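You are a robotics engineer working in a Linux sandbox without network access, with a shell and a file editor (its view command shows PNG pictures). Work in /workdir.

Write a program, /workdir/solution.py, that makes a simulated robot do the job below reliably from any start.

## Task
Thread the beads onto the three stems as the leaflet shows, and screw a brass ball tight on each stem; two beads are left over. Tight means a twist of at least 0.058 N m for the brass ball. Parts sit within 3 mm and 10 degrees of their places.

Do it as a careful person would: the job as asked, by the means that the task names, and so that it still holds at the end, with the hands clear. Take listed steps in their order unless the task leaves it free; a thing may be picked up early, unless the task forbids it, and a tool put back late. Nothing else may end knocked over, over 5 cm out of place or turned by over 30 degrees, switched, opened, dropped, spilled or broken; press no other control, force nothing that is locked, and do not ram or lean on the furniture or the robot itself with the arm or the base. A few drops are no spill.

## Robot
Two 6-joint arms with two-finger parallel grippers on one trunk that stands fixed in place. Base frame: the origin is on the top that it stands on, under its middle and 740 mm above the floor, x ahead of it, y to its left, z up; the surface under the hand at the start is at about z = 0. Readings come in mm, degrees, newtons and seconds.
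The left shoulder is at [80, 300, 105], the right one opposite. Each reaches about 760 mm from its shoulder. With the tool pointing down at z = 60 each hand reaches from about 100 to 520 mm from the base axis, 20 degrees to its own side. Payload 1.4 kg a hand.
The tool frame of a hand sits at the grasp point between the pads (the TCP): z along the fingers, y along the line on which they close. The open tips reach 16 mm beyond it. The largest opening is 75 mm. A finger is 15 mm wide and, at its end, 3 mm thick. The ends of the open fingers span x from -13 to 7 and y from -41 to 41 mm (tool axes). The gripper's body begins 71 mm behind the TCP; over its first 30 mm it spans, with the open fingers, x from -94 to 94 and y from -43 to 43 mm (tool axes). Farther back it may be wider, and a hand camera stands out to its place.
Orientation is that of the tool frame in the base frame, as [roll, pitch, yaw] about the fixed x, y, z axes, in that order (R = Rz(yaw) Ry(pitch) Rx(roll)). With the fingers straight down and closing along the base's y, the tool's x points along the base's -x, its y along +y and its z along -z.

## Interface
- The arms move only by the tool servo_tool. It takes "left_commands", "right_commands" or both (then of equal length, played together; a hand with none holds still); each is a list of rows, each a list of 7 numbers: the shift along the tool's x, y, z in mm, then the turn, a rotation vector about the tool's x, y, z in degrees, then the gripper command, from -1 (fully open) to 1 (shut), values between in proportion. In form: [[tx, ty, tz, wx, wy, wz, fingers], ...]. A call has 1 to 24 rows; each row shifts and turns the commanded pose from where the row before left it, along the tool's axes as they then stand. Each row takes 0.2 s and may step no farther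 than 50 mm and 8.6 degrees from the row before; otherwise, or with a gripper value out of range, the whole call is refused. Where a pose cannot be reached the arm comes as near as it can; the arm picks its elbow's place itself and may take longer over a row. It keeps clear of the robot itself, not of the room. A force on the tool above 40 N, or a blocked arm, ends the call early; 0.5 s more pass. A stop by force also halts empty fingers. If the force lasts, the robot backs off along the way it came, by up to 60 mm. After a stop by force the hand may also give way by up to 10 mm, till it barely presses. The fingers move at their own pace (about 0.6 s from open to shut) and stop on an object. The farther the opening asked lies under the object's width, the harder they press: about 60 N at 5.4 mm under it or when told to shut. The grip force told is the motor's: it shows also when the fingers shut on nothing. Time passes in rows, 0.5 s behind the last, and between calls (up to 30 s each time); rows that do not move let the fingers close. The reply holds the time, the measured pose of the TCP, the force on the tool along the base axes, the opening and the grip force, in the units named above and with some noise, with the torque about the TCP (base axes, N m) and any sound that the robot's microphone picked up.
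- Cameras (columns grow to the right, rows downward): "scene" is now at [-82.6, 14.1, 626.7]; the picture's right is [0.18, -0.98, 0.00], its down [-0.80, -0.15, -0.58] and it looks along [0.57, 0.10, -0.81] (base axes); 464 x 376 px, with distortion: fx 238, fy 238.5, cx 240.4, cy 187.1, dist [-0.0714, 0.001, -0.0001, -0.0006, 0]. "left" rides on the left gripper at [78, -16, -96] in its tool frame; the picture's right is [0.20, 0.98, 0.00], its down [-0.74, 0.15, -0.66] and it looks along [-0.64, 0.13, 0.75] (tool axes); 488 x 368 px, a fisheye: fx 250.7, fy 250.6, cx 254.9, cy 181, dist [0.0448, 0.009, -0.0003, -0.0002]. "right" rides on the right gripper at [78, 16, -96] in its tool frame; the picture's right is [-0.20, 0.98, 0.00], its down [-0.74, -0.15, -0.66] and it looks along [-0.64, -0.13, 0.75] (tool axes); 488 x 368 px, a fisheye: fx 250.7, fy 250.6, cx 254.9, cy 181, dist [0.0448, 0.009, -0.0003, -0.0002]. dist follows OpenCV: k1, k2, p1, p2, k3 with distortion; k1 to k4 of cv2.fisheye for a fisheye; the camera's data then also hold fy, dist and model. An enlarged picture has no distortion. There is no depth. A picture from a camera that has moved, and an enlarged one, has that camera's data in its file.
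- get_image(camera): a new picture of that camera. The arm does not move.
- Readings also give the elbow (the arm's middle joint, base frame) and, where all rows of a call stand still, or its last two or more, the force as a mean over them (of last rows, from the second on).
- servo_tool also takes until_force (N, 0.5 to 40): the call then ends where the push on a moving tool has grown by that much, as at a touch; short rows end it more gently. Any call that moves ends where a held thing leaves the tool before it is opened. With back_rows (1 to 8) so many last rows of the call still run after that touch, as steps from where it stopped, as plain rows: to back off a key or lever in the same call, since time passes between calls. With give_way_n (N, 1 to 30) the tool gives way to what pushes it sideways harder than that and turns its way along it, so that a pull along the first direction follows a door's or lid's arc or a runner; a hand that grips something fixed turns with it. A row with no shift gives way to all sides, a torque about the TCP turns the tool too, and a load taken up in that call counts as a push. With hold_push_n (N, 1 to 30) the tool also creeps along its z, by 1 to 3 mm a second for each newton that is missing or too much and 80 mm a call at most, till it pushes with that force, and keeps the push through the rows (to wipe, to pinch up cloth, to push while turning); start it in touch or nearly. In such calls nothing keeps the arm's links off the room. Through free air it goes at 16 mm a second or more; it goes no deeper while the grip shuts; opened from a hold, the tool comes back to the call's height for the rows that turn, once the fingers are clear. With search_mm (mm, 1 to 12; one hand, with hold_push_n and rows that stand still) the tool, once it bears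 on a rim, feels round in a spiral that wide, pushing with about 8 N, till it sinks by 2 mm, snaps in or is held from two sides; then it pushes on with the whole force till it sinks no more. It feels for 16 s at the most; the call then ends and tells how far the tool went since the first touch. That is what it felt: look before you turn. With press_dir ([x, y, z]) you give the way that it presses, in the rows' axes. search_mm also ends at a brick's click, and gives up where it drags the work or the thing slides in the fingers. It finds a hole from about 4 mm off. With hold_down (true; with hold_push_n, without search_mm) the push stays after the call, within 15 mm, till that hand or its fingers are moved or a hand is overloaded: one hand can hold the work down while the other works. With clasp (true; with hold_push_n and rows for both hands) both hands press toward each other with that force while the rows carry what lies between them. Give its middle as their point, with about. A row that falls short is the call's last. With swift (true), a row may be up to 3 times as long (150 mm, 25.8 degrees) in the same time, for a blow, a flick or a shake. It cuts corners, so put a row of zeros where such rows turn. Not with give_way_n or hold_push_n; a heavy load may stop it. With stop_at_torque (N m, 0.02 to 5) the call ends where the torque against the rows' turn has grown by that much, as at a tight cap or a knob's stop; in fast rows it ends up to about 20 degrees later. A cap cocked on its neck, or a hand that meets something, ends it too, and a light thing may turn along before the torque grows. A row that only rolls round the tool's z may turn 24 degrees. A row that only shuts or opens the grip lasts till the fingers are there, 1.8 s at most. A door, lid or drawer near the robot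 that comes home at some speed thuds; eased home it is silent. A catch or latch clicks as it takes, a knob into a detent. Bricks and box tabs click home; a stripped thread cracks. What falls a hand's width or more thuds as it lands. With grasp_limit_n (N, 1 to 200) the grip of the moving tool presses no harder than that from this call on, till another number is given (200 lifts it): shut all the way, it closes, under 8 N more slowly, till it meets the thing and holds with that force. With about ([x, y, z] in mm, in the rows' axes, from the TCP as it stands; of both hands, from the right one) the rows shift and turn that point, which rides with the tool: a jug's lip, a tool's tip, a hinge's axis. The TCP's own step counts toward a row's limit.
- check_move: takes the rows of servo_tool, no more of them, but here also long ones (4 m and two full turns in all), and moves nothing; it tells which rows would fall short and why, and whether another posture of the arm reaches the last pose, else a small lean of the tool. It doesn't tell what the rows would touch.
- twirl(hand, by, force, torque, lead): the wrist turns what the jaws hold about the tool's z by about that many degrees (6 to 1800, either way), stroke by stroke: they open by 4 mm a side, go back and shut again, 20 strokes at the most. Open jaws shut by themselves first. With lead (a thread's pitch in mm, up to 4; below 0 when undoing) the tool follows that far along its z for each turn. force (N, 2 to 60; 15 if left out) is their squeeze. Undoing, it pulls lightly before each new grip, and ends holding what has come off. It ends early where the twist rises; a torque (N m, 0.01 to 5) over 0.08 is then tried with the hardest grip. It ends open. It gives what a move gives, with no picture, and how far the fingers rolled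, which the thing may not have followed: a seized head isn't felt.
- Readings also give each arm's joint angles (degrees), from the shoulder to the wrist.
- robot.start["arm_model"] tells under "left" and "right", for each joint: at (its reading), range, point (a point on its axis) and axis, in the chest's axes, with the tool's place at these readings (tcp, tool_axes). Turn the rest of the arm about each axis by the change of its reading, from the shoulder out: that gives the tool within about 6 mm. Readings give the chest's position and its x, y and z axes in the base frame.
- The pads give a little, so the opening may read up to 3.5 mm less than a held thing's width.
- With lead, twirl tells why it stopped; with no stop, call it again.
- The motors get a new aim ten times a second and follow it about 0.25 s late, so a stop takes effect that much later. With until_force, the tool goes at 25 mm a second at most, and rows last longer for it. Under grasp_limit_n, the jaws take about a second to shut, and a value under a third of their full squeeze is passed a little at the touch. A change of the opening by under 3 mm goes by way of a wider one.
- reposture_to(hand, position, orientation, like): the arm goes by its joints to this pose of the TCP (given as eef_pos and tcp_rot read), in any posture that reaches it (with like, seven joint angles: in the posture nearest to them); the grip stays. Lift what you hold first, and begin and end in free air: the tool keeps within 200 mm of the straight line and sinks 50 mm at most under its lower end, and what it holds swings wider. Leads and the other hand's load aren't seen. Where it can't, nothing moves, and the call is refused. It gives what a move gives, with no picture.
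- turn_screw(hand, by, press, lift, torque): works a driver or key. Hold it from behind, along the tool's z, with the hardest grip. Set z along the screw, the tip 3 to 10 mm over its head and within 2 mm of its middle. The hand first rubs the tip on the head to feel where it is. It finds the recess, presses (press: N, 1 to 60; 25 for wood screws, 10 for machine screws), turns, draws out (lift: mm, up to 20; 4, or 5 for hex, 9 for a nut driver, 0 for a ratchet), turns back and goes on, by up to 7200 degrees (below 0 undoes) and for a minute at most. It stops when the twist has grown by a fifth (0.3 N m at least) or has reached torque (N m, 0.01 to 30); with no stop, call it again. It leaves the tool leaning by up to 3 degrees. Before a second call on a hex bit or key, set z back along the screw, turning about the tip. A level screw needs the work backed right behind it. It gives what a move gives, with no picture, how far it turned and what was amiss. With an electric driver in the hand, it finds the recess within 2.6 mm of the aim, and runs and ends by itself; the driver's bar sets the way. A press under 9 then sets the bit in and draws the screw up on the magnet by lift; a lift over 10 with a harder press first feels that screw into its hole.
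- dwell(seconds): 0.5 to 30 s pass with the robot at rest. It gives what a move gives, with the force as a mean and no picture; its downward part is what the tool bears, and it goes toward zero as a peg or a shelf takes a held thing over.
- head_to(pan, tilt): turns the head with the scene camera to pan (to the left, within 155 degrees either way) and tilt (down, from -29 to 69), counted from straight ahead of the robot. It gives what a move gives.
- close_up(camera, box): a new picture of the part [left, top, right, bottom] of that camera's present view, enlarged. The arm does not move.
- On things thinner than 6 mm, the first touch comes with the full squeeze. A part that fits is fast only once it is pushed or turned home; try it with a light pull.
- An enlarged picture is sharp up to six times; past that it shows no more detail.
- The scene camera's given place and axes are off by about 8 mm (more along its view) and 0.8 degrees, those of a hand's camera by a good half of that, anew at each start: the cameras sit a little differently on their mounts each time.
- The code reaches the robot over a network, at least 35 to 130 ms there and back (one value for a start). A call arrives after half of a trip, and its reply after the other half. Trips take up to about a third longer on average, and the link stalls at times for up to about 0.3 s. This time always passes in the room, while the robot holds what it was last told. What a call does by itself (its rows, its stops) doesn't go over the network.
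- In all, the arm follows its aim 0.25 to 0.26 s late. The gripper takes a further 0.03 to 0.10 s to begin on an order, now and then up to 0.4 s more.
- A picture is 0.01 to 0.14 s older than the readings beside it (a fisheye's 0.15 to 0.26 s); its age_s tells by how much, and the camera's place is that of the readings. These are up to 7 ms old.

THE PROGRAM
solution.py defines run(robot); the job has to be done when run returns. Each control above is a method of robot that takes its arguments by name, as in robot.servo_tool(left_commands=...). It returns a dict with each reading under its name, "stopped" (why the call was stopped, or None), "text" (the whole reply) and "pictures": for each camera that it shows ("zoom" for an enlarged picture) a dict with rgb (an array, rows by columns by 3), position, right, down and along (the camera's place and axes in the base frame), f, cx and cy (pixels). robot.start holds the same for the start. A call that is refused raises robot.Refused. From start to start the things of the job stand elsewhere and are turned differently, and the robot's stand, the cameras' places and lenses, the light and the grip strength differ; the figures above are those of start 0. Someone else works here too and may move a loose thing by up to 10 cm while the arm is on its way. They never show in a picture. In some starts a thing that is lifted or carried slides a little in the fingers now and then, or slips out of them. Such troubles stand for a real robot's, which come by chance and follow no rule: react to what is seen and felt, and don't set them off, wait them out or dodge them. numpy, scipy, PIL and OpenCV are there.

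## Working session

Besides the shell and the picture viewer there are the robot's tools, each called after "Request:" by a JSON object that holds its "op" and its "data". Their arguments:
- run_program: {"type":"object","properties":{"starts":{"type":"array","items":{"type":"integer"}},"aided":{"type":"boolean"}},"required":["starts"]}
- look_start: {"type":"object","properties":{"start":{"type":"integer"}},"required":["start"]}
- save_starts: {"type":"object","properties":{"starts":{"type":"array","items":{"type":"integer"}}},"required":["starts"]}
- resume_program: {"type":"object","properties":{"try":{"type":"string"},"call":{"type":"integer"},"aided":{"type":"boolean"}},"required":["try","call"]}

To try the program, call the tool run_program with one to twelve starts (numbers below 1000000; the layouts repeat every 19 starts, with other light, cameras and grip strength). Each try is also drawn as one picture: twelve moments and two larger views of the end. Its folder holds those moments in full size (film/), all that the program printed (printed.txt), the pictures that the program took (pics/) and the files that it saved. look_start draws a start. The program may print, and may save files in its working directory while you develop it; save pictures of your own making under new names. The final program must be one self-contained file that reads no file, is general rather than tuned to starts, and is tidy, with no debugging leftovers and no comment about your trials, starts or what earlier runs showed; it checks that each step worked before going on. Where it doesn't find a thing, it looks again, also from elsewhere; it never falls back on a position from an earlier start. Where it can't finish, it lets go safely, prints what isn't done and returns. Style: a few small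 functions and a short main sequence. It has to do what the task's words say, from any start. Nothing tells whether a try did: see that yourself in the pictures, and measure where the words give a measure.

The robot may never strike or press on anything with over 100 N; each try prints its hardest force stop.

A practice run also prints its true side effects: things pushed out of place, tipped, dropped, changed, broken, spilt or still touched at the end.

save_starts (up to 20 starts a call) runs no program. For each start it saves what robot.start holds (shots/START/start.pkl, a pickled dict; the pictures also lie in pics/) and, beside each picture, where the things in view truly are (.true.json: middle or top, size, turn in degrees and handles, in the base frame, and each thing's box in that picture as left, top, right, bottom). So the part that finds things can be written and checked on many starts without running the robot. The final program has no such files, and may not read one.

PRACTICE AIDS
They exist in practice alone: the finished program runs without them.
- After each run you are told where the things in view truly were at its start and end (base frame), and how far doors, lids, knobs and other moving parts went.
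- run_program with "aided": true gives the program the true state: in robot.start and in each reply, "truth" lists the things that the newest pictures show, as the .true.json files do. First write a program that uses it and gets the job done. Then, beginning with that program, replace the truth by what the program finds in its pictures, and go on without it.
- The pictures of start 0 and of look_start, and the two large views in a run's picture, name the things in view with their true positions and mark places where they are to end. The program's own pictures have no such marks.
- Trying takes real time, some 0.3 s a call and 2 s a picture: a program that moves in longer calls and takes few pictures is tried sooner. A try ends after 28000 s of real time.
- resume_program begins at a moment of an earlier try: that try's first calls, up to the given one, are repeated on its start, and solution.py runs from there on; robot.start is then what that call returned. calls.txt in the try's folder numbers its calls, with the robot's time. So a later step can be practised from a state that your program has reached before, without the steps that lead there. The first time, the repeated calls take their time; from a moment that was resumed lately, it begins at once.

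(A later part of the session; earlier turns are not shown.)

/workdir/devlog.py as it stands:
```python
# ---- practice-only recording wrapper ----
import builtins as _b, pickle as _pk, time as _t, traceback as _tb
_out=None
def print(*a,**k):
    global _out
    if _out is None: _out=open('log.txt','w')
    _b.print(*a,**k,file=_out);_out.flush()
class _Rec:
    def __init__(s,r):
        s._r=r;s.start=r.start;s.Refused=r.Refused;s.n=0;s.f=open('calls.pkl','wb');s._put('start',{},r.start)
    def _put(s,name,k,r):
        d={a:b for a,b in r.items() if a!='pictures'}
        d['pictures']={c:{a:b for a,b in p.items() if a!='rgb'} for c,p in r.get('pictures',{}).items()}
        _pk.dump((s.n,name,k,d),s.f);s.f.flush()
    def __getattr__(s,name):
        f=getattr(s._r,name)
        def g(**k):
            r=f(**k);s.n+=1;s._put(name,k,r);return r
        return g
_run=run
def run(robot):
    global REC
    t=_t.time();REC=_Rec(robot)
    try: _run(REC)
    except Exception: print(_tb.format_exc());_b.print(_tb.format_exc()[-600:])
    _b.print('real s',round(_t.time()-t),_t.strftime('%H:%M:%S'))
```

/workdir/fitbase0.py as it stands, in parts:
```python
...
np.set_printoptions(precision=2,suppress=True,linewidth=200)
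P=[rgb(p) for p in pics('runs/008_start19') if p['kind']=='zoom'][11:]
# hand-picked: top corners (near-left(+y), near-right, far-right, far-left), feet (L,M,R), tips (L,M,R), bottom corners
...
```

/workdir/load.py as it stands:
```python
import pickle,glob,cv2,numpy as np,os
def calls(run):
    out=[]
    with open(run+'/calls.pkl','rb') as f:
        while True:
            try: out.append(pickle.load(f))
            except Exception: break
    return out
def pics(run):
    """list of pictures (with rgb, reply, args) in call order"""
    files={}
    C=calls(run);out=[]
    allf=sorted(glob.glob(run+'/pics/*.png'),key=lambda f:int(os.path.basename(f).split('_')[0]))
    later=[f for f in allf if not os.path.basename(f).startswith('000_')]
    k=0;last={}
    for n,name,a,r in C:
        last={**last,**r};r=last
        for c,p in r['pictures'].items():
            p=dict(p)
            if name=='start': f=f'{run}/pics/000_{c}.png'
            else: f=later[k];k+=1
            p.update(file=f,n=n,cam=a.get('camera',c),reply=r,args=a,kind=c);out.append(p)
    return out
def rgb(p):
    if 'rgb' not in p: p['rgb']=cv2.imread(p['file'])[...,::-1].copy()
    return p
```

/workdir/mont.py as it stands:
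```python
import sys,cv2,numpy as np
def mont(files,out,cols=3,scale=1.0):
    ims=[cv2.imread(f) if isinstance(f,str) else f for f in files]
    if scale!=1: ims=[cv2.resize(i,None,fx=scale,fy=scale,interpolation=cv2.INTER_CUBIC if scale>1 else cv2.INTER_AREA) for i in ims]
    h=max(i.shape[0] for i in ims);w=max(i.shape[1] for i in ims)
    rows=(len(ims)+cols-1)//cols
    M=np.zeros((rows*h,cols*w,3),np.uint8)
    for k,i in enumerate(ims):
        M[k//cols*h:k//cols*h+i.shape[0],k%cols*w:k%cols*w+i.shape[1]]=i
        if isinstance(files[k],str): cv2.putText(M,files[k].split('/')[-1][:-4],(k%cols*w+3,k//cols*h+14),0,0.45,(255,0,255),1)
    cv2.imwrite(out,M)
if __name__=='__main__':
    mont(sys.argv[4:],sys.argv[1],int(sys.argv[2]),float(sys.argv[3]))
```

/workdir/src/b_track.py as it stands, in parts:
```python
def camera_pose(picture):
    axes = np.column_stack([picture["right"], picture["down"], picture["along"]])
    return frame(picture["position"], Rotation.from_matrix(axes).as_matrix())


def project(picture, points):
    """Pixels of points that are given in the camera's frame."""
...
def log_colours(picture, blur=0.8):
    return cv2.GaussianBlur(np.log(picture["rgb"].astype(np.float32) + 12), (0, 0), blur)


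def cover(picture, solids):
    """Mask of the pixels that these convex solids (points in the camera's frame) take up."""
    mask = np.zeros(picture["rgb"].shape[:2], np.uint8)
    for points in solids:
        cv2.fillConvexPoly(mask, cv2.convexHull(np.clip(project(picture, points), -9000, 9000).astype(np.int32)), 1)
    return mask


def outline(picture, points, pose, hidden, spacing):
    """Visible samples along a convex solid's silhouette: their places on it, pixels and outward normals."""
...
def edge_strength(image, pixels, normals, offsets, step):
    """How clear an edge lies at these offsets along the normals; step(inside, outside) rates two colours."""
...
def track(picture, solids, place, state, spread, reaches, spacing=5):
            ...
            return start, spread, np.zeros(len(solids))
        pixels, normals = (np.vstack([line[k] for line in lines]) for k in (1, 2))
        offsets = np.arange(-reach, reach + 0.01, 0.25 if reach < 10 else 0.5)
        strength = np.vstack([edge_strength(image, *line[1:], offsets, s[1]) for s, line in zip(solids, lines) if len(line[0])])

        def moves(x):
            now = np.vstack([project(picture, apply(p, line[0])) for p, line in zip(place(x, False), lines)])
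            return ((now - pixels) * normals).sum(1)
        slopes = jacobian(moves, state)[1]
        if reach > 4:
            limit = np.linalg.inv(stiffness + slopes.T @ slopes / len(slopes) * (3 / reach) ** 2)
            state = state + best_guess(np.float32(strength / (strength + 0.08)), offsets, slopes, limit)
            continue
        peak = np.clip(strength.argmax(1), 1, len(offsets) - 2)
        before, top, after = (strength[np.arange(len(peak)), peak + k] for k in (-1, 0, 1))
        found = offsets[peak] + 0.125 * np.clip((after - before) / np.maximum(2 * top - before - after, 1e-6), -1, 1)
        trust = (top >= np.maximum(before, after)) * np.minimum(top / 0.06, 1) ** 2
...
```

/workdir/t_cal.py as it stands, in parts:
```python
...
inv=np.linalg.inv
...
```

```bash
cd /workdir; python3 - <<'E'
import pickle,numpy as np
st=pickle.load(open('shots/0/start.pkl','rb'))
print(st.keys())
for k,v in st['arm_model']['left'].items(): print(k,v)
print({k:(v if k!='rgb' else v.shape) for k,v in st['pictures']['scene'].items()})
import scipy;print(scipy.__version__,np.__version__)
E
cat runs/009_start19/log.txt | head -3; sed -n 1,12p runs/009_start19/printed.txt
```

```text
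dict_keys(['stopped', 'text', 'time', 'left_eef_pos', 'left_tcp_rot', 'left_ft_force', 'left_ft_torque', 'left_width', 'left_grip_force', 'left_joint angles', 'left_elbow', 'right_eef_pos', 'right_tcp_rot', 'right_ft_force', 'right_ft_torque', 'right_width', 'right_grip_force', 'right_joint angles', 'right_elbow', 'chest position', 'chest axes', 'head pan, tilt', 'pictures', 'arm_model'])
at [0.7, 25.14, 0.0, 76.79, 78.76, 89.21, 1.08]
range [[-148.0, 173.0], [-88.0, 118.0], [0.0, 0.0], [2.0, 175.0], [-88.0, 88.0], [2.0, 178.0], [-118.0, 118.0]]
point [[60.0, 300.0, -40.9], [80.0, 299.7, 0.0], [80.0, 299.7, 0.0], [192.1, 298.4, 239.0], [444.2, 295.3, 247.1], [482.8, 294.9, 172.6], [442.9, 294.9, 137.8]]
axis [[0.0, 0.0, -1.0], [0.0122, 0.9999, 0.0], [0.0, 0.0, 0.0], [0.0122, 0.9999, 0.0], [0.0122, 0.9999, 0.0], [0.9999, -0.0122, -0.0119], [0.0121, 0.0136, 0.9998]]
slides [False, False, False, False, False, False, False]
tcp [397.3, 292.8, 7.4]
tool_axes [[-0.9999, -0.0066, 0.0122], [-0.0068, 0.9999, -0.0136], [-0.0121, -0.0136, -0.9998]]
{'position': array([-82.6,  14.1, 626.7]), 'right': array([ 0.179 , -0.9839,  0.    ]), 'down': array([-0.8012, -0.1457, -0.5803]), 'along': array([ 0.571 ,  0.1039, -0.8144]), 'f': 238.0, 'cx': 240.4, 'cy': 187.1, 'fy': 238.5, 'dist': array([-0.0714,  0.001 , -0.0001, -0.0006,  0.    ]), 'model': 'radial', 'age_s': 0.044, 'rgb': (376, 464, 3)}
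1.16.1 2.3.5
{'name': 'three-stem base', 'centre': [315.0, -45.0, 79.0], 'size': [180.0, 75.0, 134.0], 'yaw': -90.0, 'tilt': 0, 'foot_top_z': [12.0, 146.0]}
real s 137 05:58:43
```

```bash
cd /workdir; mkdir -p dev; cat > src/a_geom.py <<'E'
import itertools

import cv2
import numpy as np
from numpy.linalg import inv, norm
from scipy.spatial.transform import Rotation

X, Y, UP = np.eye(3)


# ---------------------------------------------------------------- geometry

def unit(v):
    return v / np.maximum(norm(v, axis=-1, keepdims=True), 1e-9)


def turn(degrees):
    """Rotation matrices of rotation vectors in degrees."""
    return Rotation.from_rotvec(np.array(degrees, float), degrees=True).as_matrix()


def rotvec(rotation):
    return Rotation.from_matrix(rotation).as_rotvec(degrees=True)


def frame(position=(0, 0, 0), rotation=np.eye(3)):
    pose = np.zeros(np.broadcast_shapes(np.shape(position)[:-1], rotation.shape[:-2]) + (4, 4))
    pose[..., :3, :3], pose[..., :3, 3], pose[..., 3, 3] = rotation, position, 1
    return pose


def apply(pose, points):
    return np.asarray(points) @ np.swapaxes(pose[..., :3, :3], -1, -2) + (pose[:3, 3] if pose.ndim == 2 else pose[..., None, :3, 3])


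def shifted(pose, by):
    return frame(by) @ pose


def angle(a, b):
    return np.degrees(np.arccos(np.clip((unit(a) * unit(b)).sum(-1), -1, 1)))


def swing(a, b):
    """The shortest rotation that takes direction a to direction b."""
    return turn(unit(np.cross(a, b) + 1e-8 * X) * angle(a, b)[..., None])


def lathe(profile, n=48):
    """Points of a solid of revolution about z; profile holds (radius, z) pairs."""
    a = np.linspace(0, 2 * np.pi, n, endpoint=False)
    return np.vstack([np.c_[r * np.cos(a), r * np.sin(a), np.full(n, z)] for r, z in profile])


def arc(radius, height, start=-90, stop=90, n=25, centre=(0, 0)):
    a = np.radians(np.linspace(start, stop, n))
    return np.c_[radius * np.cos(a), height * np.sin(a)] + centre


def grid(*values):
    return np.array(list(itertools.product(*values)), float)


def rounded(corners, radius):
    return (np.asarray(corners, float)[:, None] + lathe(arc(radius, radius, n=7), 12)).reshape(-1, 3)


def jacobian(function, x, step=1e-3):
    y = function(x)
    return np.column_stack([(function(x + step * e) - y) / step for e in np.eye(len(x))])
E
sed -i 's/slopes = jacobian(moves, state)\[1\]/slopes = jacobian(moves, state)/' src/b_track.py
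cat > src/c_arm.py <<'E'


# ---------------------------------------------------------------- arms

BAND = np.array([0.33, 0.72, 1.0, 0.9, 0.75, 0.72])  # degrees by which friction makes each joint trail its aim
JOINTS = [0, 1, 3, 4, 5, 6]
OFFSETS, PLAY, FOOT, MOUNT_SHIFT, MOUNT_TURN = slice(0, 6), slice(6, 12), slice(12, 15), slice(15, 18), slice(18, 21)
ERROR_SIGMAS = np.r_[[2.0] * 6, [0.15] * 6, 8, 8, 1.5, [4.0] * 3, [0.5] * 3]


def leaning(yaw, lean):
    """Tool orientations whose fingers lean from straight down toward the heading yaw, the camera beneath them."""
    return turn(np.multiply.outer(yaw, UP)) @ turn(np.multiply.outer(180 - np.asarray(lean), Y))


class Arm:
    """One arm: its kinematics, the errors of its readings as learnt from its camera, and its moves."""

    def __init__(self, robot, side):
        self.robot, self.side = robot, side
        model, chest = robot.start["arm_model"][side], np.array(robot.start["chest position"])
        self.zero, self.limits, axes, points = (np.array(model[k], float)[JOINTS] for k in ("at", "range", "axis", "point"))
        self.axes, self.points = unit(axes), points + chest
        self.twists = np.zeros((6, 4, 4))
        self.twists[:, :3, :3] = np.cross(np.eye(3), self.axes[:, None])
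        self.twists[:, :3, 3] = np.cross(self.points, self.axes)
        self.tool_at_zero = frame(model["tcp"] + chest, turn(rotvec(np.transpose(model["tool_axes"]))))
        self.read(robot.start)
        self.aim, self.bias, self.grip = self.q, np.zeros(6), -1.0
        self.lens = robot.start["pictures"][side]
        self.nominal_mount = inv(self.forward(self.q)) @ camera_pose(self.lens)
        self.errors, self.spread = np.zeros(len(ERROR_SIGMAS)), np.diag(ERROR_SIGMAS ** 2)

    def links(self, q):
        a = np.radians(q - self.zero)[..., None, None]
        steps = np.eye(4) + np.sin(a) * self.twists + (1 - np.cos(a)) * (self.twists @ self.twists)
        return np.stack(list(itertools.accumulate(np.moveaxis(steps, -3, 0), np.matmul)), -3)

    def forward(self, q):
        return self.links(q)[..., -1, :, :] @ self.tool_at_zero

    def slopes(self, q):
        """The tool's shift in mm and turn in degrees for one degree of each joint."""
        links = self.links(q)
        axes = (links[..., :3, :3] @ self.axes[:, :, None])[..., 0]
        points = (links[..., :3, :3] @ self.points[:, :, None])[..., 0] + links[..., :3, 3]
        arms = (links[..., -1:, :, :] @ self.tool_at_zero)[..., :3, 3] - points
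        return np.swapaxes(np.concatenate([np.radians(np.cross(axes, arms)), axes], -1), -1, -2)

    def inverse(self, poses, q, rounds=20):
        """Joints near q for tool poses, and whether they reach them."""
        weights = np.r_[1, 1, 1, 3, 3, 3]
        for _ in range(rounds):
            now, slopes = self.forward(q), self.slopes(q) * weights[:, None]
            miss = weights * np.concatenate([(poses - now)[..., :3, 3], rotvec((poses @ inv(now))[..., :3, :3])], -1)
            across = np.swapaxes(slopes, -1, -2)
            step = np.linalg.solve(across @ slopes + 0.01 * np.eye(6), across @ miss[..., None])[..., 0]
            q = q + step / np.maximum(np.abs(step).max(-1, keepdims=True) / 25, 1)
            if np.abs(miss).max() < 0.01:
                break
        return q, np.abs(miss).max(-1) < 0.1

    def tool(self, q=None, errors=None):
        """Where the tool truly is, as far as the errors are known."""
        q, errors = self.q if q is None else q, self.errors if errors is None else errors
        return shifted(self.forward(q + errors[OFFSETS] + errors[PLAY]), errors[FOOT])

    def mount(self, errors=None):
        errors = self.errors if errors is None else errors
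        return self.nominal_mount @ frame(errors[MOUNT_SHIFT], turn(errors[MOUNT_TURN]))

    def camera(self, errors=None):
        return self.tool(errors=errors) @ self.mount(errors)

    def joints_for(self, poses, near=None):
        """Joint readings at which the tool truly has these poses, and their margin to the joints' limits."""
        offsets = self.errors[OFFSETS] + self.errors[PLAY]
        if near is None:
            way = poses[..., :3, 3] - 100 * poses[..., :3, 2] - self.points[0]
            near = np.array([0, 25, 75, 50, 90, 0]) + np.multiply.outer(np.degrees(np.arctan2(way[..., 1], way[..., 0])) * self.axes[0, 2], np.eye(6)[0])
        q, reached = self.inverse(shifted(poses, -self.errors[FOOT]), near + offsets)
        q = q - offsets
        return q, np.where(reached, np.minimum(q - self.limits[:, 0], self.limits[:, 1] - q).min(-1), -99)

    def read(self, reply):
        rotation = Rotation.from_euler("xyz", reply[self.side + "_tcp_rot"], degrees=True).as_matrix()
        self.q = self.inverse(frame(reply[self.side + "_eef_pos"], rotation), np.array(reply[self.side + "_joint angles"])[JOINTS])[0]
        self.width, self.force = reply[self.side + "_width"], np.array(reply[self.side + "_ft_force"])
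        self.reply = reply  #DEV

    def send(self, aims, **options):
        """Play one row for each set of joint aims; returns why the robot stopped early, if it did."""
        poses = self.forward(np.array([self.aim, *aims]))
        steps = inv(poses[:-1]) @ poses[1:]
        rows = np.c_[steps[:, :3, 3], rotvec(steps[:, :3, :3]), np.full(len(steps), self.grip)].tolist()
        for first in range(0, len(rows), 24):
            reply = self.robot.servo_tool(**{self.side + "_commands": rows[first:first + 24]}, **options)
            self.read(reply)
            if reply["stopped"]:
                self.aim = self.q
                return reply["stopped"]
        self.aim = aims[-1]

    def follow(self, waypoints, pace=40, rest=1, **options):
        """Go through joint waypoints at pace mm a row, each joint's aim leading by its friction band."""
        lead, last, aims = np.clip(self.aim + self.bias - self.q, -BAND, BAND), self.q, []
        for goal in waypoints:
            fine = self.forward(np.linspace(last, goal, 21))
            steps = inv(fine[:-1]) @ fine[1:]
            rows = 20 * max(norm(steps[:, :3, 3], axis=1).max() / pace, norm(rotvec(steps[:, :3, :3]), axis=1).max() / 7)
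            for q in np.linspace(last, goal, int(rows) + 2)[1:]:
                lead = np.clip(lead + 5 * (q - last), -BAND, BAND)
                aims.append(q + lead - self.bias)
                last = q
        return self.send(self.within_steps(aims + aims[-1:] * rest), **options)

    def within_steps(self, aims):
        """The same aims, with one put between any two that lie too far apart for a row."""
        poses = self.forward(np.array([self.aim, *aims]))
        steps = inv(poses[:-1]) @ poses[1:]
        parts = np.maximum(norm(steps[:, :3, 3], axis=1) / 48, norm(rotvec(steps[:, :3, :3]), axis=1) / 8.3).astype(int) + 1
        return [q for a, b, n in zip([self.aim, *aims], aims, parts) for q in np.linspace(a, b, n + 1)[1:]]

    def set_width(self, width, **options):
        self.grip = float(np.clip(1 - width / 37.5, -1, 1))
        return self.send([self.aim], **options)
E
cat > build.py <<'E'
"""python3 build.py [dev/main.py]  -> solution.py (dev build with a dev main + recorder, or the final build)"""
import sys,glob,re
def source(dev=True):
    s=''.join(open(f).read() for f in sorted(glob.glob('/workdir/src/*.py')))
    if not dev: s=''.join(l for l in s.splitlines(True) if '#DEV' not in l)
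    return s
if __name__=='__main__':
    if sys.argv[1:]==['final']: s=source(False)
    else: s=source()+'\nnp.set_printoptions(precision=2,suppress=True,linewidth=200)\n'+''.join(open(f).read() for f in sys.argv[1:])+open('devlog.py').read()
    compile(s,'solution.py','exec');open('solution.py','w').write(s);print(len(s.splitlines()),'lines')
E
cat > dev/e1.py <<'E'
def run(robot):
    A=Arm(robot,'left');rng=np.random.default_rng(1)
    g=A.joints_for(frame([330,100,200],leaning(-35,25)))[0]
    def rep(tag,goal):
        e=A.q-goal;print(tag,e,(A.slopes(goal)@e)[:3],round(A.reply['time'],1));return e
    A.follow([g]);rep('first',g)
    # repeatability of back-off and return, all joints
    for back,pace,rest in ((1.5,40,1),(2.5,40,1),(2.5,10,1),(2.5,40,3)):
        corr=np.zeros(6)
        for i in range(5):
            goal=g+rng.uniform(-1,1,6)*0
            A.follow([goal+back*np.array([1,-1,-1,-1,1,1]),goal+corr],pace=pace,rest=rest)
            e=rep(f'all {back} {pace} {rest}',goal);corr-=e*(i==0)
    # single small steps of wrist joints
    for i in range(14):
        goal=A.q+np.r_[0,0,0,rng.uniform(-1.5,1.5,2),0]
        print('   step',goal-A.q);A.follow([goal]);rep('wrist',goal)
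    # back-off and return, wrist only
    for i in range(10):
        goal=A.q+np.r_[0,0,0,rng.uniform(-1,1,2),0]
        A.follow([goal+[0,0,0,-2,2,0],goal]);rep('wristback',goal)
    # shoulder only
    for i in range(6):
        goal=A.q+[0,2*(-1)**i,0,0,0,0]
        A.follow([goal],pace=3);rep('shoulder',goal)
    print('force',A.force)
    for i in range(4):
        goal=A.q+[0,2*(-1)**i,0,0,0,0]
        print(A.follow([goal],pace=3,until_force=6));rep('shoulder uf',goal);print(A.force)
    T=A.forward(g)
    r=robot.reposture_to(hand='left',position=list(T[:3,3]),orientation=list(Rotation.from_matrix(T[:3,:3]).as_euler('xyz',degrees=True)));A.read(r);print(r['text']);A.aim=g;rep('reposture',g)
    g2=A.joints_for(frame([300,350,100],leaning(20,25)))[0];T=A.forward(g2)
    r=robot.reposture_to(hand='left',position=list(T[:3,3]),orientation=list(Rotation.from_matrix(T[:3,:3]).as_euler('xyz',degrees=True)));A.read(r);A.aim=g2;rep('reposture',g2)
    for i in range(3):
        A.follow([g]);rep('long',g);A.follow([g2]);rep('long',g2)
    for w in (40,20,0,30,75):
        A.set_width(w);print(w,A.width,A.reply['time'])
E
python3 build.py dev/e1.py; cat > t_ik.py <<'E'
import pickle,build,time
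exec(build.source())
class R: start=pickle.load(open('shots/0/start.pkl','rb'))
A=Arm(R,'left');print(A.q,A.nominal_mount.round(2))
g=grid(range(-180,180,15),range(-40,70,5))
t=time.time();q,m=A.joints_for(frame([315,5,150],leaning(g[:,0],g[:,1])));print(time.time()-t,(m>3).sum(),len(m))
print((m>3).reshape(24,-1).astype(int))
t=time.time();print(A.joints_for(frame([330,100,200],leaning(-35,25))),time.time()-t)
E
python3 t_ik.py
```

```text
391 lines
[ 0.67221851 25.19135128 76.64805008 78.85147657 89.18705037  1.07306138] [[  0.2   -0.74  -0.64  76.49]
 [  0.98   0.15   0.13 -16.52]
 [ -0.    -0.66   0.75 -96.05]
 [  0.     0.     0.     1.  ]]
0.03933429718017578 153 528
[[0 0 0 0 0 0 0 0 0 0 0 0 0 0 0 0 0 0 0 0 0 0]
 [1 1 1 1 1 1 1 1 0 0 0 0 0 0 0 0 0 0 0 0 0 0]
 [1 1 1 1 1 1 1 0 0 0 0 0 0 0 0 0 0 0 0 0 0 0]
 [0 0 0 0 0 0 0 0 0 0 0 0 0 0 0 0 0 0 0 0 0 0]
 [0 0 0 0 0 0 0 0 0 0 0 1 1 1 1 1 1 1 1 1 1 1]
 [0 0 0 0 0 0 0 0 0 0 1 1 1 1 1 1 1 1 1 1 1 1]
 [0 0 0 0 0 0 0 0 0 0 1 1 1 1 1 1 1 1 1 1 1 1]
 [0 0 0 0 0 0 0 0 0 0 1 1 1 1 1 1 1 1 1 1 1 1]
 [0 0 0 0 0 0 0 0 0 0 1 1 1 1 1 1 1 1 1 1 1 1]
 [0 0 0 0 0 0 0 0 0 0 1 1 1 1 1 1 1 1 1 1 1 1]
 [0 0 0 0 0 0 0 0 0 0 1 1 1 1 1 1 1 1 1 1 1 1]
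 [0 0 0 0 0 0 0 0 0 0 1 1 1 1 1 1 1 1 1 1 1 1]
 [0 0 0 0 0 0 0 0 0 0 1 1 1 1 1 1 1 1 1 1 1 1]
 [0 0 0 0 0 0 0 0 0 0 1 1 1 1 1 1 1 1 1 1 1 1]
 [0 0 0 0 0 0 0 0 0 0 0 0 0 1 1 1 1 0 0 0 0 0]
 [0 0 0 0 0 0 0 0 0 0 0 0 0 0 0 0 0 0 0 0 0 0]
 [1 1 1 1 1 1 1 1 0 0 0 0 0 0 0 0 0 0 0 0 0 0]
 [1 1 1 1 1 1 1 0 0 0 0 0 0 0 0 0 0 0 0 0 0 0]
 [0 0 0 0 0 0 0 0 0 0 0 0 0 0 0 0 0 0 0 0 0 0]
 [0 0 0 0 0 0 0 0 0 0 0 0 0 0 0 0 0 0 0 0 0 0]
 [0 0 0 0 0 0 0 0 0 0 0 0 0 0 0 0 0 0 0 0 0 0]
 [0 0 0 0 0 0 0 0 0 0 0 0 0 0 0 0 0 0 0 0 0 0]
 [0 0 0 0 0 0 0 0 0 0 0 0 0 0 0 0 0 0 0 0 0 0]
 [0 0 0 0 0 0 0 0 0 0 0 0 0 0 0 0 0 0 0 0 0 0]]
(array([36.66599374,  2.51627783, 85.67899386, 66.81996068, 90.7035928 ,
        1.51082441]), array(21.18003932)) 0.0007719993591308594
```

Request:
{"op": "run_program", "data": {"starts": [0], "aided": true}}

```text
start 0: the program ran to its end; ended at 108 s after 68 calls; force stops 0; side effects: none; picture: runs/010_start0/film.png
truly, at the start (base frame, mm): orange disc bead middle [255.0, 145.0, 18.0], turned -90.0 degrees; teal round bead middle [179.0, -167.0, 9.0], turned 103.0 degrees; yellow barrel bead middle [449.0, -285.0, 25.0], turned 148.0 degrees; white round bead middle [398.0, -245.0, 21.0], turned -123.0 degrees; red double-cone bead middle [294.0, 108.0, 22.0], turned -169.0 degrees; blue barrel bead middle [308.0, -180.0, 25.0], turned -90.0 degrees; white cube bead middle [312.0, 286.0, 8.0], turned 131.0 degrees; red round bead middle [231.0, 204.0, 21.0], turned -177.0 degrees; teal barrel bead middle [225.0, -233.0, 25.0], turned 24.0 degrees; yellow double-cone bead middle [394.0, 156.0, 22.0], turned 9.0 degrees; teal disc bead middle [343.0, -275.0, 18.0], turned -115.0 degrees; blue cube bead middle [335.0, 176.0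, 20.0], turned -101.0 degrees; yellow round bead middle [278.0, -237.0, 21.0], turned 23.0 degrees; white disc bead middle [361.0, -180.0, 18.0], turned -90.0 degrees; orange round bead middle [363.0, 241.0, 21.0], turned -86.0 degrees; brass ball middle [188.0, -47.0, 13.0], turned 0.0 degrees
truly, at the end (base frame, mm): orange disc bead middle [255.0, 145.0, 18.0], turned -90.0 degrees; teal round bead middle [179.0, -167.0, 9.0], turned 103.0 degrees; yellow barrel bead middle [449.0, -285.0, 25.0], turned 148.0 degrees; white round bead middle [398.0, -245.0, 21.0], turned -123.0 degrees; red double-cone bead middle [294.0, 108.0, 22.0], turned -169.0 degrees; blue barrel bead middle [308.0, -180.0, 25.0], turned -90.0 degrees; white cube bead middle [312.0, 286.0, 8.0], turned 131.0 degrees; red round bead middle [231.0, 204.0, 21.0], turned -177.0 degrees; teal barrel bead middle [225.0, -233.0, 25.0], turned 24.0 degrees; yellow double-cone bead middle [394.0, 156.0, 22.0], turned 9.0 degrees; teal disc bead middle [343.0, -275.0, 18.0], turned -115.0 degrees; blue cube bead middle [335.0, 176.0, 20.0], turned -101.0 degrees; yellow round bead middle [278.0, -237.0, 21.0], turned 23.0 degrees; white disc bead middle [361.0, -180.0, 18.0], turned -90.0 degrees; orange round bead middle [363.0, 241.0, 21.0], turned -86.0 degrees; brass ball middle [188.0, -47.0, 13.0], turned 0.0 degrees
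real s 104 06:10:02
```

```bash
cd /workdir; cat $(ls -d runs/* | tail -1)/log.txt
```

```text
first [ 0.07 -0.11  0.37 -0.06 -0.   -0.2 ] [-1.   0.4 -1.3] 2.2
all 1.5 40 1 [ 0.24 -0.46  0.58 -0.22  0.    0.22] [-2.2  -0.31 -0.29] 3.5
all 1.5 40 1 [ 0.1   0.44 -0.33  0.29  0.07  0.18] [ 0.1 -0.7 -1. ] 5.1
all 1.5 40 1 [-0.15  0.14 -0.17  0.03 -0.02 -0.04] [1.  0.3 0.1] 6.7
all 1.5 40 1 [ 0.01  0.46 -0.63  0.47 -0.02  0.19] [ 0.4  -0.6   0.31] 8.3
all 1.5 40 1 [-0.16  0.17  0.08 -0.05 -0.23 -0.05] [ 0.4  0.1 -1.3] 10.1
all 2.5 40 1 [ 0.11  0.1   0.29 -0.09  0.04  0.1 ] [-0.59 -0.3  -2.  ] 12.0
all 2.5 40 1 [-0.04  0.05 -0.19  0.04 -0.01 -0.04] [ 0.5 -0.1  0.7] 14.0
all 2.5 40 1 [-0.11 -0.02  0.1  -0.18 -0.14 -0.1 ] [ 0.5 -0.  -0.2] 16.0
all 2.5 40 1 [ 0.25  0.12 -0.15  0.03  0.11  0.23] [-0.4 -1.4  0.1] 17.9
all 2.5 40 1 [-0.02  0.27 -0.35  0.18 -0.05 -0.11] [ 0.6 -0.4  0.2] 19.9
all 2.5 10 1 [ 0.25  0.09  0.09  0.12 -0.05  0.14] [-1.5  -1.01 -1.1 ] 22.3
all 2.5 10 1 [ 0.22 -0.38  0.19 -0.2   0.32  0.01] [-0.5 -0.1  1.3] 24.7
all 2.5 10 1 [-0.05 -0.21  0.3  -0.39  0.04 -0.14] [ 0.6  0.2 -0. ] 27.1
all 2.5 10 1 [0.07 0.17 0.07 0.06 0.12 0.07] [-0.2 -0.  -1.4] 29.4
all 2.5 10 1 [ 0.14 -0.03 -0.23  0.06  0.28 -0.05] [ 0.3 -0.2  1.3] 31.8
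all 2.5 40 3 [0.33 0.29 0.04 0.07 0.   0.03] [-1.09 -1.61 -1.9 ] 34.2
all 2.5 40 3 [ 0.02 -0.19  0.22 -0.03  0.18  0.38] [-0.6  0.6 -0.1] 36.5
all 2.5 40 3 [-0.25 -0.1   0.13 -0.03 -0.21 -0.23] [ 0.3  1.1 -0.1] 38.9
all 2.5 40 3 [-0.01 -0.27  0.02  0.04  0.05  0.08] [-0.5  0.5  1.3] 41.3
all 2.5 40 3 [-0.02 -0.19  0.13  0.07  0.15 -0.11] [-0.4  1.1  0.3] 43.7
   step [0.   0.   0.   0.26 1.02 0.  ]
wrist [-0.05 -0.03  0.03 -0.04 -0.25 -0.05] [-0.19 -0.32  0.03] 44.6
   step [ 0.    0.    0.    0.68 -0.4   0.  ]
wrist [ 0.06  0.09 -0.1   0.23  0.21  0.06] [-0.25  0.47 -0.18] 45.6
   step [ 0.    0.    0.   -0.15 -0.4   0.  ]
wrist [-0.02  0.09  0.1   0.16  0.08 -0.02] [-0.43  0.81 -1.14] 46.6
   step [ 0.    0.    0.   -1.17 -0.89  0.  ]
wrist [-0.05 -0.    0.06 -0.01 -0.2  -0.06] [-0.25 -0.13 -0.29] 47.6
   step [ 0.    0.    0.   -0.65 -0.56  0.  ]
wrist [ 0.03  0.07 -0.13  0.09  0.08  0.02] [ 0.12 -0.01  0.18] 48.5
   step [ 0.    0.    0.   -0.56  0.23  0.  ]
wrist [-0.08 -0.09  0.13  0.02 -0.15 -0.08] [-0.45  0.44 -0.22] 49.5
   step [0.   0.   0.   1.42 0.82 0.  ]
wrist [ 0.08  0.03  0.26 -0.38  0.14 -0.  ] [ 0.66 -0.59 -1.14] 50.5
   step [0.   0.   0.   0.87 0.78 0.  ]
wrist [-0.07 -0.08  0.13 -0.    0.08 -0.05] [-0.03  0.83 -0.24] 51.5
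   step [0.   0.   0.   0.29 1.25 0.  ]
wrist [-0.05  0.09 -0.17  0.31 -0.08 -0.04] [-0.46  0.44  0.08] 52.5
   step [0.   0.   0.   0.57 0.   0.  ]
wrist [0.1  0.   0.01 0.03 0.22 0.1 ] [-0.1   0.09 -0.08] 53.4
   step [ 0.    0.    0.   -1.27 -0.03  0.  ]
wrist [-0.01  0.01 -0.    0.26 -0.01  0.07] [-0.87  0.62 -0.3 ] 54.4
   step [ 0.    0.    0.   -0.86 -1.1   0.  ]
wrist [ 0.02  0.04 -0.03 -0.07  0.13  0.01] [ 0.5  -0.08  0.03] 55.4
   step [0.   0.   0.   0.02 0.86 0.  ]
wrist [-0.03 -0.06  0.1  -0.14  0.03 -0.03] [ 0.31  0.14 -0.06] 56.3
   step [ 0.    0.    0.   -0.61  0.81  0.  ]
wrist [-0.05  0.03 -0.   -0.1  -0.21 -0.05] [ 0.21 -0.49 -0.06] 57.3
wristback [ 0.09 -0.06  0.09  0.11  0.13  0.08] [-0.75  0.33 -0.26] 58.5
wristback [ 0.    0.06 -0.09  0.    0.24 -0.08] [0.72 0.37 0.19] 59.7
wristback [-0.08 -0.02  0.09 -0.25 -0.02 -0.08] [ 0.87 -0.03 -0.11] 60.8
wristback [ 0.06 -0.01  0.   -0.01  0.22  0.13] [0.14 0.13 0.11] 62.1
wristback [-0.02  0.09 -0.15  0.29  0.12 -0.02] [-0.2   0.74  0.03] 63.3
wristback [-0.02 -0.04  0.11 -0.12  0.02 -0.02] [ 0.21  0.09 -0.25] 64.5
wristback [-0.09 -0.07  0.13 -0.33 -0.18 -0.08] [ 0.73 -0.43  0.03] 65.6
wristback [ 0.06  0.06 -0.05 -0.25 -0.06  0.06] [ 0.7  -1.23  0.21] 66.8
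wristback [-0.04  0.02  0.06 -0.33 -0.19  0.05] [ 0.76 -0.99 -0.06] 68.0
wristback [ 0.01 -0.03  0.01 -0.06 -0.07  0.  ] [-0.01 -0.31  0.13] 69.2
shoulder [ 0.08 -0.23  0.05  0.08 -0.05  0.  ] [-1.02 -0.03  0.96] 70.7
shoulder [-0.12  0.59  0.05  0.16 -0.08 -0.03] [ 0.47  0.3  -3.84] 72.3
shoulder [ 0.03 -0.02  0.03 -0.02 -0.07 -0.04] [-0.25 -0.29 -0.06] 73.9
shoulder [ 0.    0.55 -0.01  0.17  0.07  0.08] [ 0.26 -0.02 -3.24] 75.5
shoulder [ 0.04 -0.08 -0.08  0.06  0.03 -0.03] [-0.15 -0.06  0.84] 77.0
shoulder [-0.1   0.22  0.04 -0.07 -0.16 -0.02] [ 0.48 -0.16 -1.44] 78.6
force [ 4.4 -4.1  2. ]
None
shoulder uf [ 0.06 -0.24 -0.05  0.09  0.04 -0.02] [-0.53  0.12  1.56] 80.5
[-1.8  0.9  1.9]
stopped in row 4 (left hand): the force on the tool changed by as much as was asked; the commanded pose now lies on the row's line, as far along as the tool got
shoulder uf [-0.    1.52  0.27 -0.09  0.01 -0.  ] [  1.6   -1.15 -10.02] 82.2
[ 3.7 -3.7  4.8]
None
shoulder uf [-0.02 -1.87  1.41 -1.14 -0.02 -0.02] [-1.76  1.42  4.44] 83.8
[-1.2 -1.5  4.4]
stopped in row 1 (left hand): the force on the tool changed by as much as was asked; the commanded pose now lies on the row's line, as far along as the tool got
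shoulder uf [ 0.06  1.76  0.07 -0.03  0.03  0.05] [  1.85  -1.74 -10.37] 85.3
[ 0.3 -1.9  0.6]
time: 86.1
left_eef_pos: [336.3, 101.3, 187.0]
left_tcp_rot: [178.3, 23.6, 144.8]
left_ft_force: [0.4, 0.2, -3.6]
left_ft_torque: [0.04, -0.13, 0.02]
left_width: 75.0
left_grip_force: 0.0
left_joint angles: [36.7, 4.0, 0.0, 86.8, 65.6, 92.2, 1.3]
left_elbow: [91.0, 273.7, 368.4]
right_eef_pos: [398.7, -293.6, 121.2]
right_tcp_rot: [179.2, -1.0, 179.5]
right_ft_force: [0.0, -0.3, 0.0]
right_ft_torque: [-0.02, -0.04, -0.03]
right_width: 75.1
right_grip_force: 0.1
right_joint angles: [0.6, 25.9, 0.0, 73.7, 81.4, 89.2, 1.1]
right_elbow: [193.0, -297.9, 344.8]
chest position: [-0.2, 0.0, 104.9]
chest axes: [[1.0, 0.0, 0.0], [0.0, 1.0, 0.0], [0.0, 0.0, 1.0]]
head pan, tilt: [10.3, 54.5]
reposture [-0.02  1.61  1.01 -1.18  1.58 -0.18] [  6.55   1.12 -12.96] 86.1
reposture [ 0.2   0.79 -0.99  2.28 -0.3  -1.25] [-4.97 -1.72 -0.14] 87.4
long [ 0.03 -0.13  0.61 -0.39 -0.51  0.21] [-1.39 -1.21 -2.1 ] 89.9
long [ 0.66  0.26  0.21 -0.39  0.5   0.24] [ 1.01 -1.39 -1.7 ] 92.7
long [ 0.28 -0.39  0.55 -0.37 -0.19  0.43] [-2.09 -1.61 -0.4 ] 95.3
long [-0.09  0.34 -0.07  0.22 -0.13 -0.32] [-0.7  0.1 -1.2] 97.9
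long [ 0.03 -0.28  0.36 -0.09 -0.25  0.12] [-1.5 -0.1 -0.3] 100.4
long [ 0.07 -0.16  0.47 -0.29  0.1  -0.21] [-0.9 -0.  -1.6] 103.0
40 39.8 104.0
20 20.1 105.0
0 0.0 105.9
30 30.1 107.3
75 74.6 108.3
```

```bash
cd /workdir; cat > t_noise.py <<'E'
from load import *
import build
exec(build.source());np.set_printoptions(precision=3,suppress=True,linewidth=200)
run='runs/009_start19'
class R: start=calls(run)[0][3]
for side in ('left','right'):
  A=Arm(R,side);D=[];E=[]
  for p in pics(run):
    if p['kind']=='zoom' and p['cam']==side:
        r=p['reply'];T=frame(r[side+'_eef_pos'],Rotation.from_euler('xyz',r[side+'_tcp_rot'],degrees=True).as_matrix())
        M=inv(T)@camera_pose(p);D.append(np.r_[M[:3,3],rotvec(M[:3,:3]@A.nominal_mount[:3,:3].T)])
        q=np.array(r[side+'_joint angles'])[JOINTS];F=A.forward(q)
        M=inv(F)@camera_pose(p);N=inv(F)@T;E.append(np.r_[M[:3,3],rotvec(M[:3,:3]@A.nominal_mount[:3,:3].T),N[:3,3],rotvec(N[:3,:3])])
  print(np.mean(D,0),np.std(D,0));print(np.mean(E,0),'\n',np.std(E,0))
run='runs/010_start0'
for n,name,a,r in calls(run)[24:34]: print(r['left_joint angles'],r['left_eef_pos'],r['left_tcp_rot'],r['right_joint angles'],r['right_eef_pos'],r['right_tcp_rot'])
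E
python3 t_noise.py
```

```text
[ 79.35  -15.363 -96.55   -0.063   0.09    0.033] [0.388 0.429 0.272 0.038 0.056 0.04 ]
[ 79.327 -15.364 -96.398  -0.072   0.078   0.034  -0.043   0.012   0.134  -0.009  -0.012   0.001] 
 [0.4   0.493 0.228 0.049 0.061 0.058 0.259 0.235 0.202 0.034 0.05  0.062]
[ 77.923  16.379 -95.589   0.014   0.087   0.028] [0.224 0.331 0.203 0.032 0.037 0.033]
[ 77.953  16.358 -95.406   0.016   0.101  -0.005   0.043   0.02    0.201   0.002   0.014  -0.033] 
 [0.215 0.313 0.195 0.028 0.059 0.035 0.232 0.171 0.158 0.042 0.071 0.042]
[36.6, 2.4, 0.0, 85.9, 68.0, 91.1, 1.4] [326.5, 104.5, 198.2] [179.5, 23.7, 144.9] [0.6, 25.9, 0.0, 73.7, 81.4, 89.2, 1.1] [398.7, -293.7, 121.2] [179.2, -1.0, 179.5]
[36.6, 2.4, 0.0, 85.9, 66.8, 90.0, 1.4] [328.6, 99.4, 199.1] [-179.4, 24.8, 144.9] [0.6, 25.9, 0.0, 73.7, 81.4, 89.2, 1.1] [398.7, -293.7, 121.2] [179.2, -1.0, 179.5]
[36.6, 2.4, 0.0, 85.9, 66.2, 89.5, 1.3] [329.9, 96.5, 200.0] [-178.9, 25.4, 144.9] [0.6, 25.9, 0.0, 73.7, 81.4, 89.2, 1.1] [398.7, -293.7, 121.2] [179.2, -1.0, 179.5]
[36.6, 2.4, 0.0, 86.0, 65.7, 89.7, 1.3] [331.7, 96.1, 200.4] [-179.0, 25.9, 144.9] [0.6, 25.9, 0.0, 73.7, 81.4, 89.2, 1.1] [398.7, -293.7, 121.2] [179.2, -1.0, 179.5]
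[36.6, 2.4, 0.0, 86.2, 66.7, 90.6, 1.3] [329.1, 100.9, 197.7] [180.0, 24.6, 144.8] [0.6, 25.9, 0.0, 73.7, 81.4, 89.2, 1.1] [398.7, -293.7, 121.2] [179.2, -1.0, 179.5]
[36.6, 2.4, 0.0, 86.2, 67.7, 91.5, 1.3] [327.5, 105.7, 196.6] [179.1, 23.7, 144.8] [0.6, 25.9, 0.0, 73.7, 81.4, 89.2, 1.1] [398.7, -293.7, 121.2] [179.2, -1.0, 179.5]
[36.6, 2.4, 0.0, 86.2, 68.2, 92.7, 1.3] [328.2, 109.8, 196.5] [177.9, 23.2, 144.8] [0.6, 25.9, 0.0, 73.7, 81.4, 89.2, 1.1] [398.7, -293.7, 121.2] [179.2, -1.0, 179.5]
[36.6, 2.4, 0.0, 86.2, 68.8, 92.8, 1.2] [326.2, 111.3, 195.9] [177.7, 22.6, 144.8] [0.6, 25.9, 0.0, 73.7, 81.4, 89.2, 1.1] [398.7, -293.7, 121.2] [179.2, -1.0, 179.5]
[36.5, 2.4, 0.0, 86.2, 67.8, 92.7, 1.3] [329.5, 108.7, 196.8] [177.8, 23.6, 144.9] [0.6, 25.9, 0.0, 73.7, 81.4, 89.2, 1.1] [398.7, -293.7, 121.2] [179.2, -1.0, 179.5]
[36.6, 2.4, 0.0, 86.3, 66.8, 91.7, 1.3] [331.0, 103.9, 197.6] [178.8, 24.5, 144.9] [0.6, 25.9, 0.0, 73.7, 81.4, 89.2, 1.1] [398.7, -293.7, 121.2] [179.2, -1.0, 179.5]
```

```bash
cd /workdir; python3 - <<'E'
import re
s=open('src/c_arm.py').read()
s=s.replace('''        rotation = Rotation.from_euler("xyz", reply[self.side + "_tcp_rot"], degrees=True).as_matrix()
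        self.q = self.inverse(frame(reply[self.side + "_eef_pos"], rotation), np.array(reply[self.side + "_joint angles"])[JOINTS])[0]
''','''        q = np.array(reply[self.side + "_joint angles"])[JOINTS]
        self.q = q + np.linalg.pinv(self.slopes(q)[:3]) @ (reply[self.side + "_eef_pos"] - self.forward(q)[:3, 3])
''')
s=s.replace('''        lead, last, aims = np.clip(self.aim + self.bias - self.q, -BAND, BAND), self.q, []
''','''        last, aims = self.q, []
''')
s=s.replace('''            for q in np.linspace(last, goal, int(rows) + 2)[1:]:
                lead = np.clip(lead + 5 * (q - last), -BAND, BAND)
                aims.append(q + lead - self.bias)
                last = q
''','''            lead = BAND * np.clip((goal - last) / 0.15, -1, 1)
            aims += list(np.linspace(last, goal, int(rows) + 2)[1:] + lead - self.bias)
            last = goal
''')
open('src/c_arm.py','w').write(s)
E
cat > t_finger.py <<'E'
from load import *
from mont import mont
import build
exec(build.source());np.set_printoptions(precision=2,suppress=True,linewidth=200)
from scipy.optimize import least_squares
run='runs/008_start19'
class R: start=calls(run)[0][3]
A=Arm(R,'left')
PP=[rgb(p) for p in pics(run) if p['n'] in (21,24,27) ]
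def tip(par,side,w):
    t0,s,r,x0,xs,yin,t1=par
    c=[]
    for z in (16-r,-10):
        for x,t in ((7-r,t0),(x0+r-xs*(16-z),t0+t1)):
            for y in (yin+r,t+s*(16-z)-r): c.append([x,side*(w/2+y),z])
    return rounded(c,r)
def rest(side,w): return grid((12,-40),side*(w/2+np.array([-4,25])),(-6,-30))
def edges(x,reach):
    out=[]
    for p in PP:
        w=p['reply']['left_width'];M=inv(A.nominal_mount@frame(x[:3],turn(x[3:6])));im=log_colours(p)
        for s in(-1,1):
            hid=cover(p,[apply(M,rest(s,w))]+([apply(M,tip(x[6:],-s,w-1))] if w<5 else []))
            pl,px,nm=outline(p,tip(x[6:],s,w),M,hid,4)
            off=np.arange(-reach,reach+.01,.25);S=edge_strength(im,px,nm,off,darker);k=S.argmax(1);ok=S.max(1)>0.08
            out.append((p,s,w,(px+nm*off[k][:,None])[ok]))
    return out
x=np.r_[np.zeros(6),3,.28,.8,-6,.93,0,0];x0=x.copy();sig=np.r_[[4]*3,[.5]*3,1,.2,.5,3,.3,.5,1]
for reach in (40,25,12,6,3):
    E=edges(x,reach)
    def res(x):
        M=inv(A.nominal_mount@frame(x[:3],turn(x[3:6])));o=[(x-x0)/sig]
        for p,s,w,u in E:
            h=cv2.convexHull(project(p,apply(M,tip(x[6:],s,w))).astype(np.float32))
            o.append([cv2.pointPolygonTest(h,(float(a),float(b)),True) for a,b in u])
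        return np.concatenate(o)
    r=least_squares(res,x,loss='soft_l1',f_scale=reach/6,diff_step=None,jac=lambda x:jacobian(res,x,0.01));x=r.x;print(x,np.median(np.abs(r.fun)))
V=[]
for p in PP:
    im=p['rgb'][...,::-1].copy();M=inv(A.nominal_mount@frame(x[:3],turn(x[3:6])))
    im=cv2.resize(np.uint8(255*(im/255.)**.6),None,fx=1.2,fy=1.2)
    for s in(-1,1): cv2.polylines(im,[np.int32(cv2.convexHull(np.float32(project(p,apply(M,tip(x[6:],s,p['reply']['left_width'])))*1.2+.1))*16)],True,(0,255,0),1,cv2.LINE_AA,4)
    V.append(im)
mont(V,'v/a.png',3)
E
python3 t_finger.py; python3 t_cal.py 0.15 0 2>&1 | head -3
```

```text
[ 0.01 -0.11  0.65  0.69  0.15 -0.33  2.19 -0.12  0.85 -5.97  0.55  0.39 -0.92] 2.143557078810601
[-0.05 -0.11  0.83  0.86  0.17 -0.41  2.33 -0.08  0.87 -5.74  0.53  0.52 -1.5 ] 2.296632893465982
[ 0.66 -3.88  2.37  0.17  0.05 -0.39  1.53  0.18 -0.   -4.39  0.99 -0.88  0.74] 0.7137413985581388
[ 0.4  -3.89  2.52  0.25  0.17 -0.36  1.58  0.18 -0.   -4.46  0.96 -0.84  0.73] 0.6174227979464625
[ 0.33 -3.89  2.52  0.24  0.2  -0.37  1.56  0.18 -0.   -4.49  0.96 -0.83  0.72] 0.5052401610573456
Traceback (most recent call last):
  File "/workdir/t_cal.py", line 8, in <module>
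    SLAB=rounded(box((-35.1,35.1),(-87.6,87.6),(14.4,33.6)),2.4)
```

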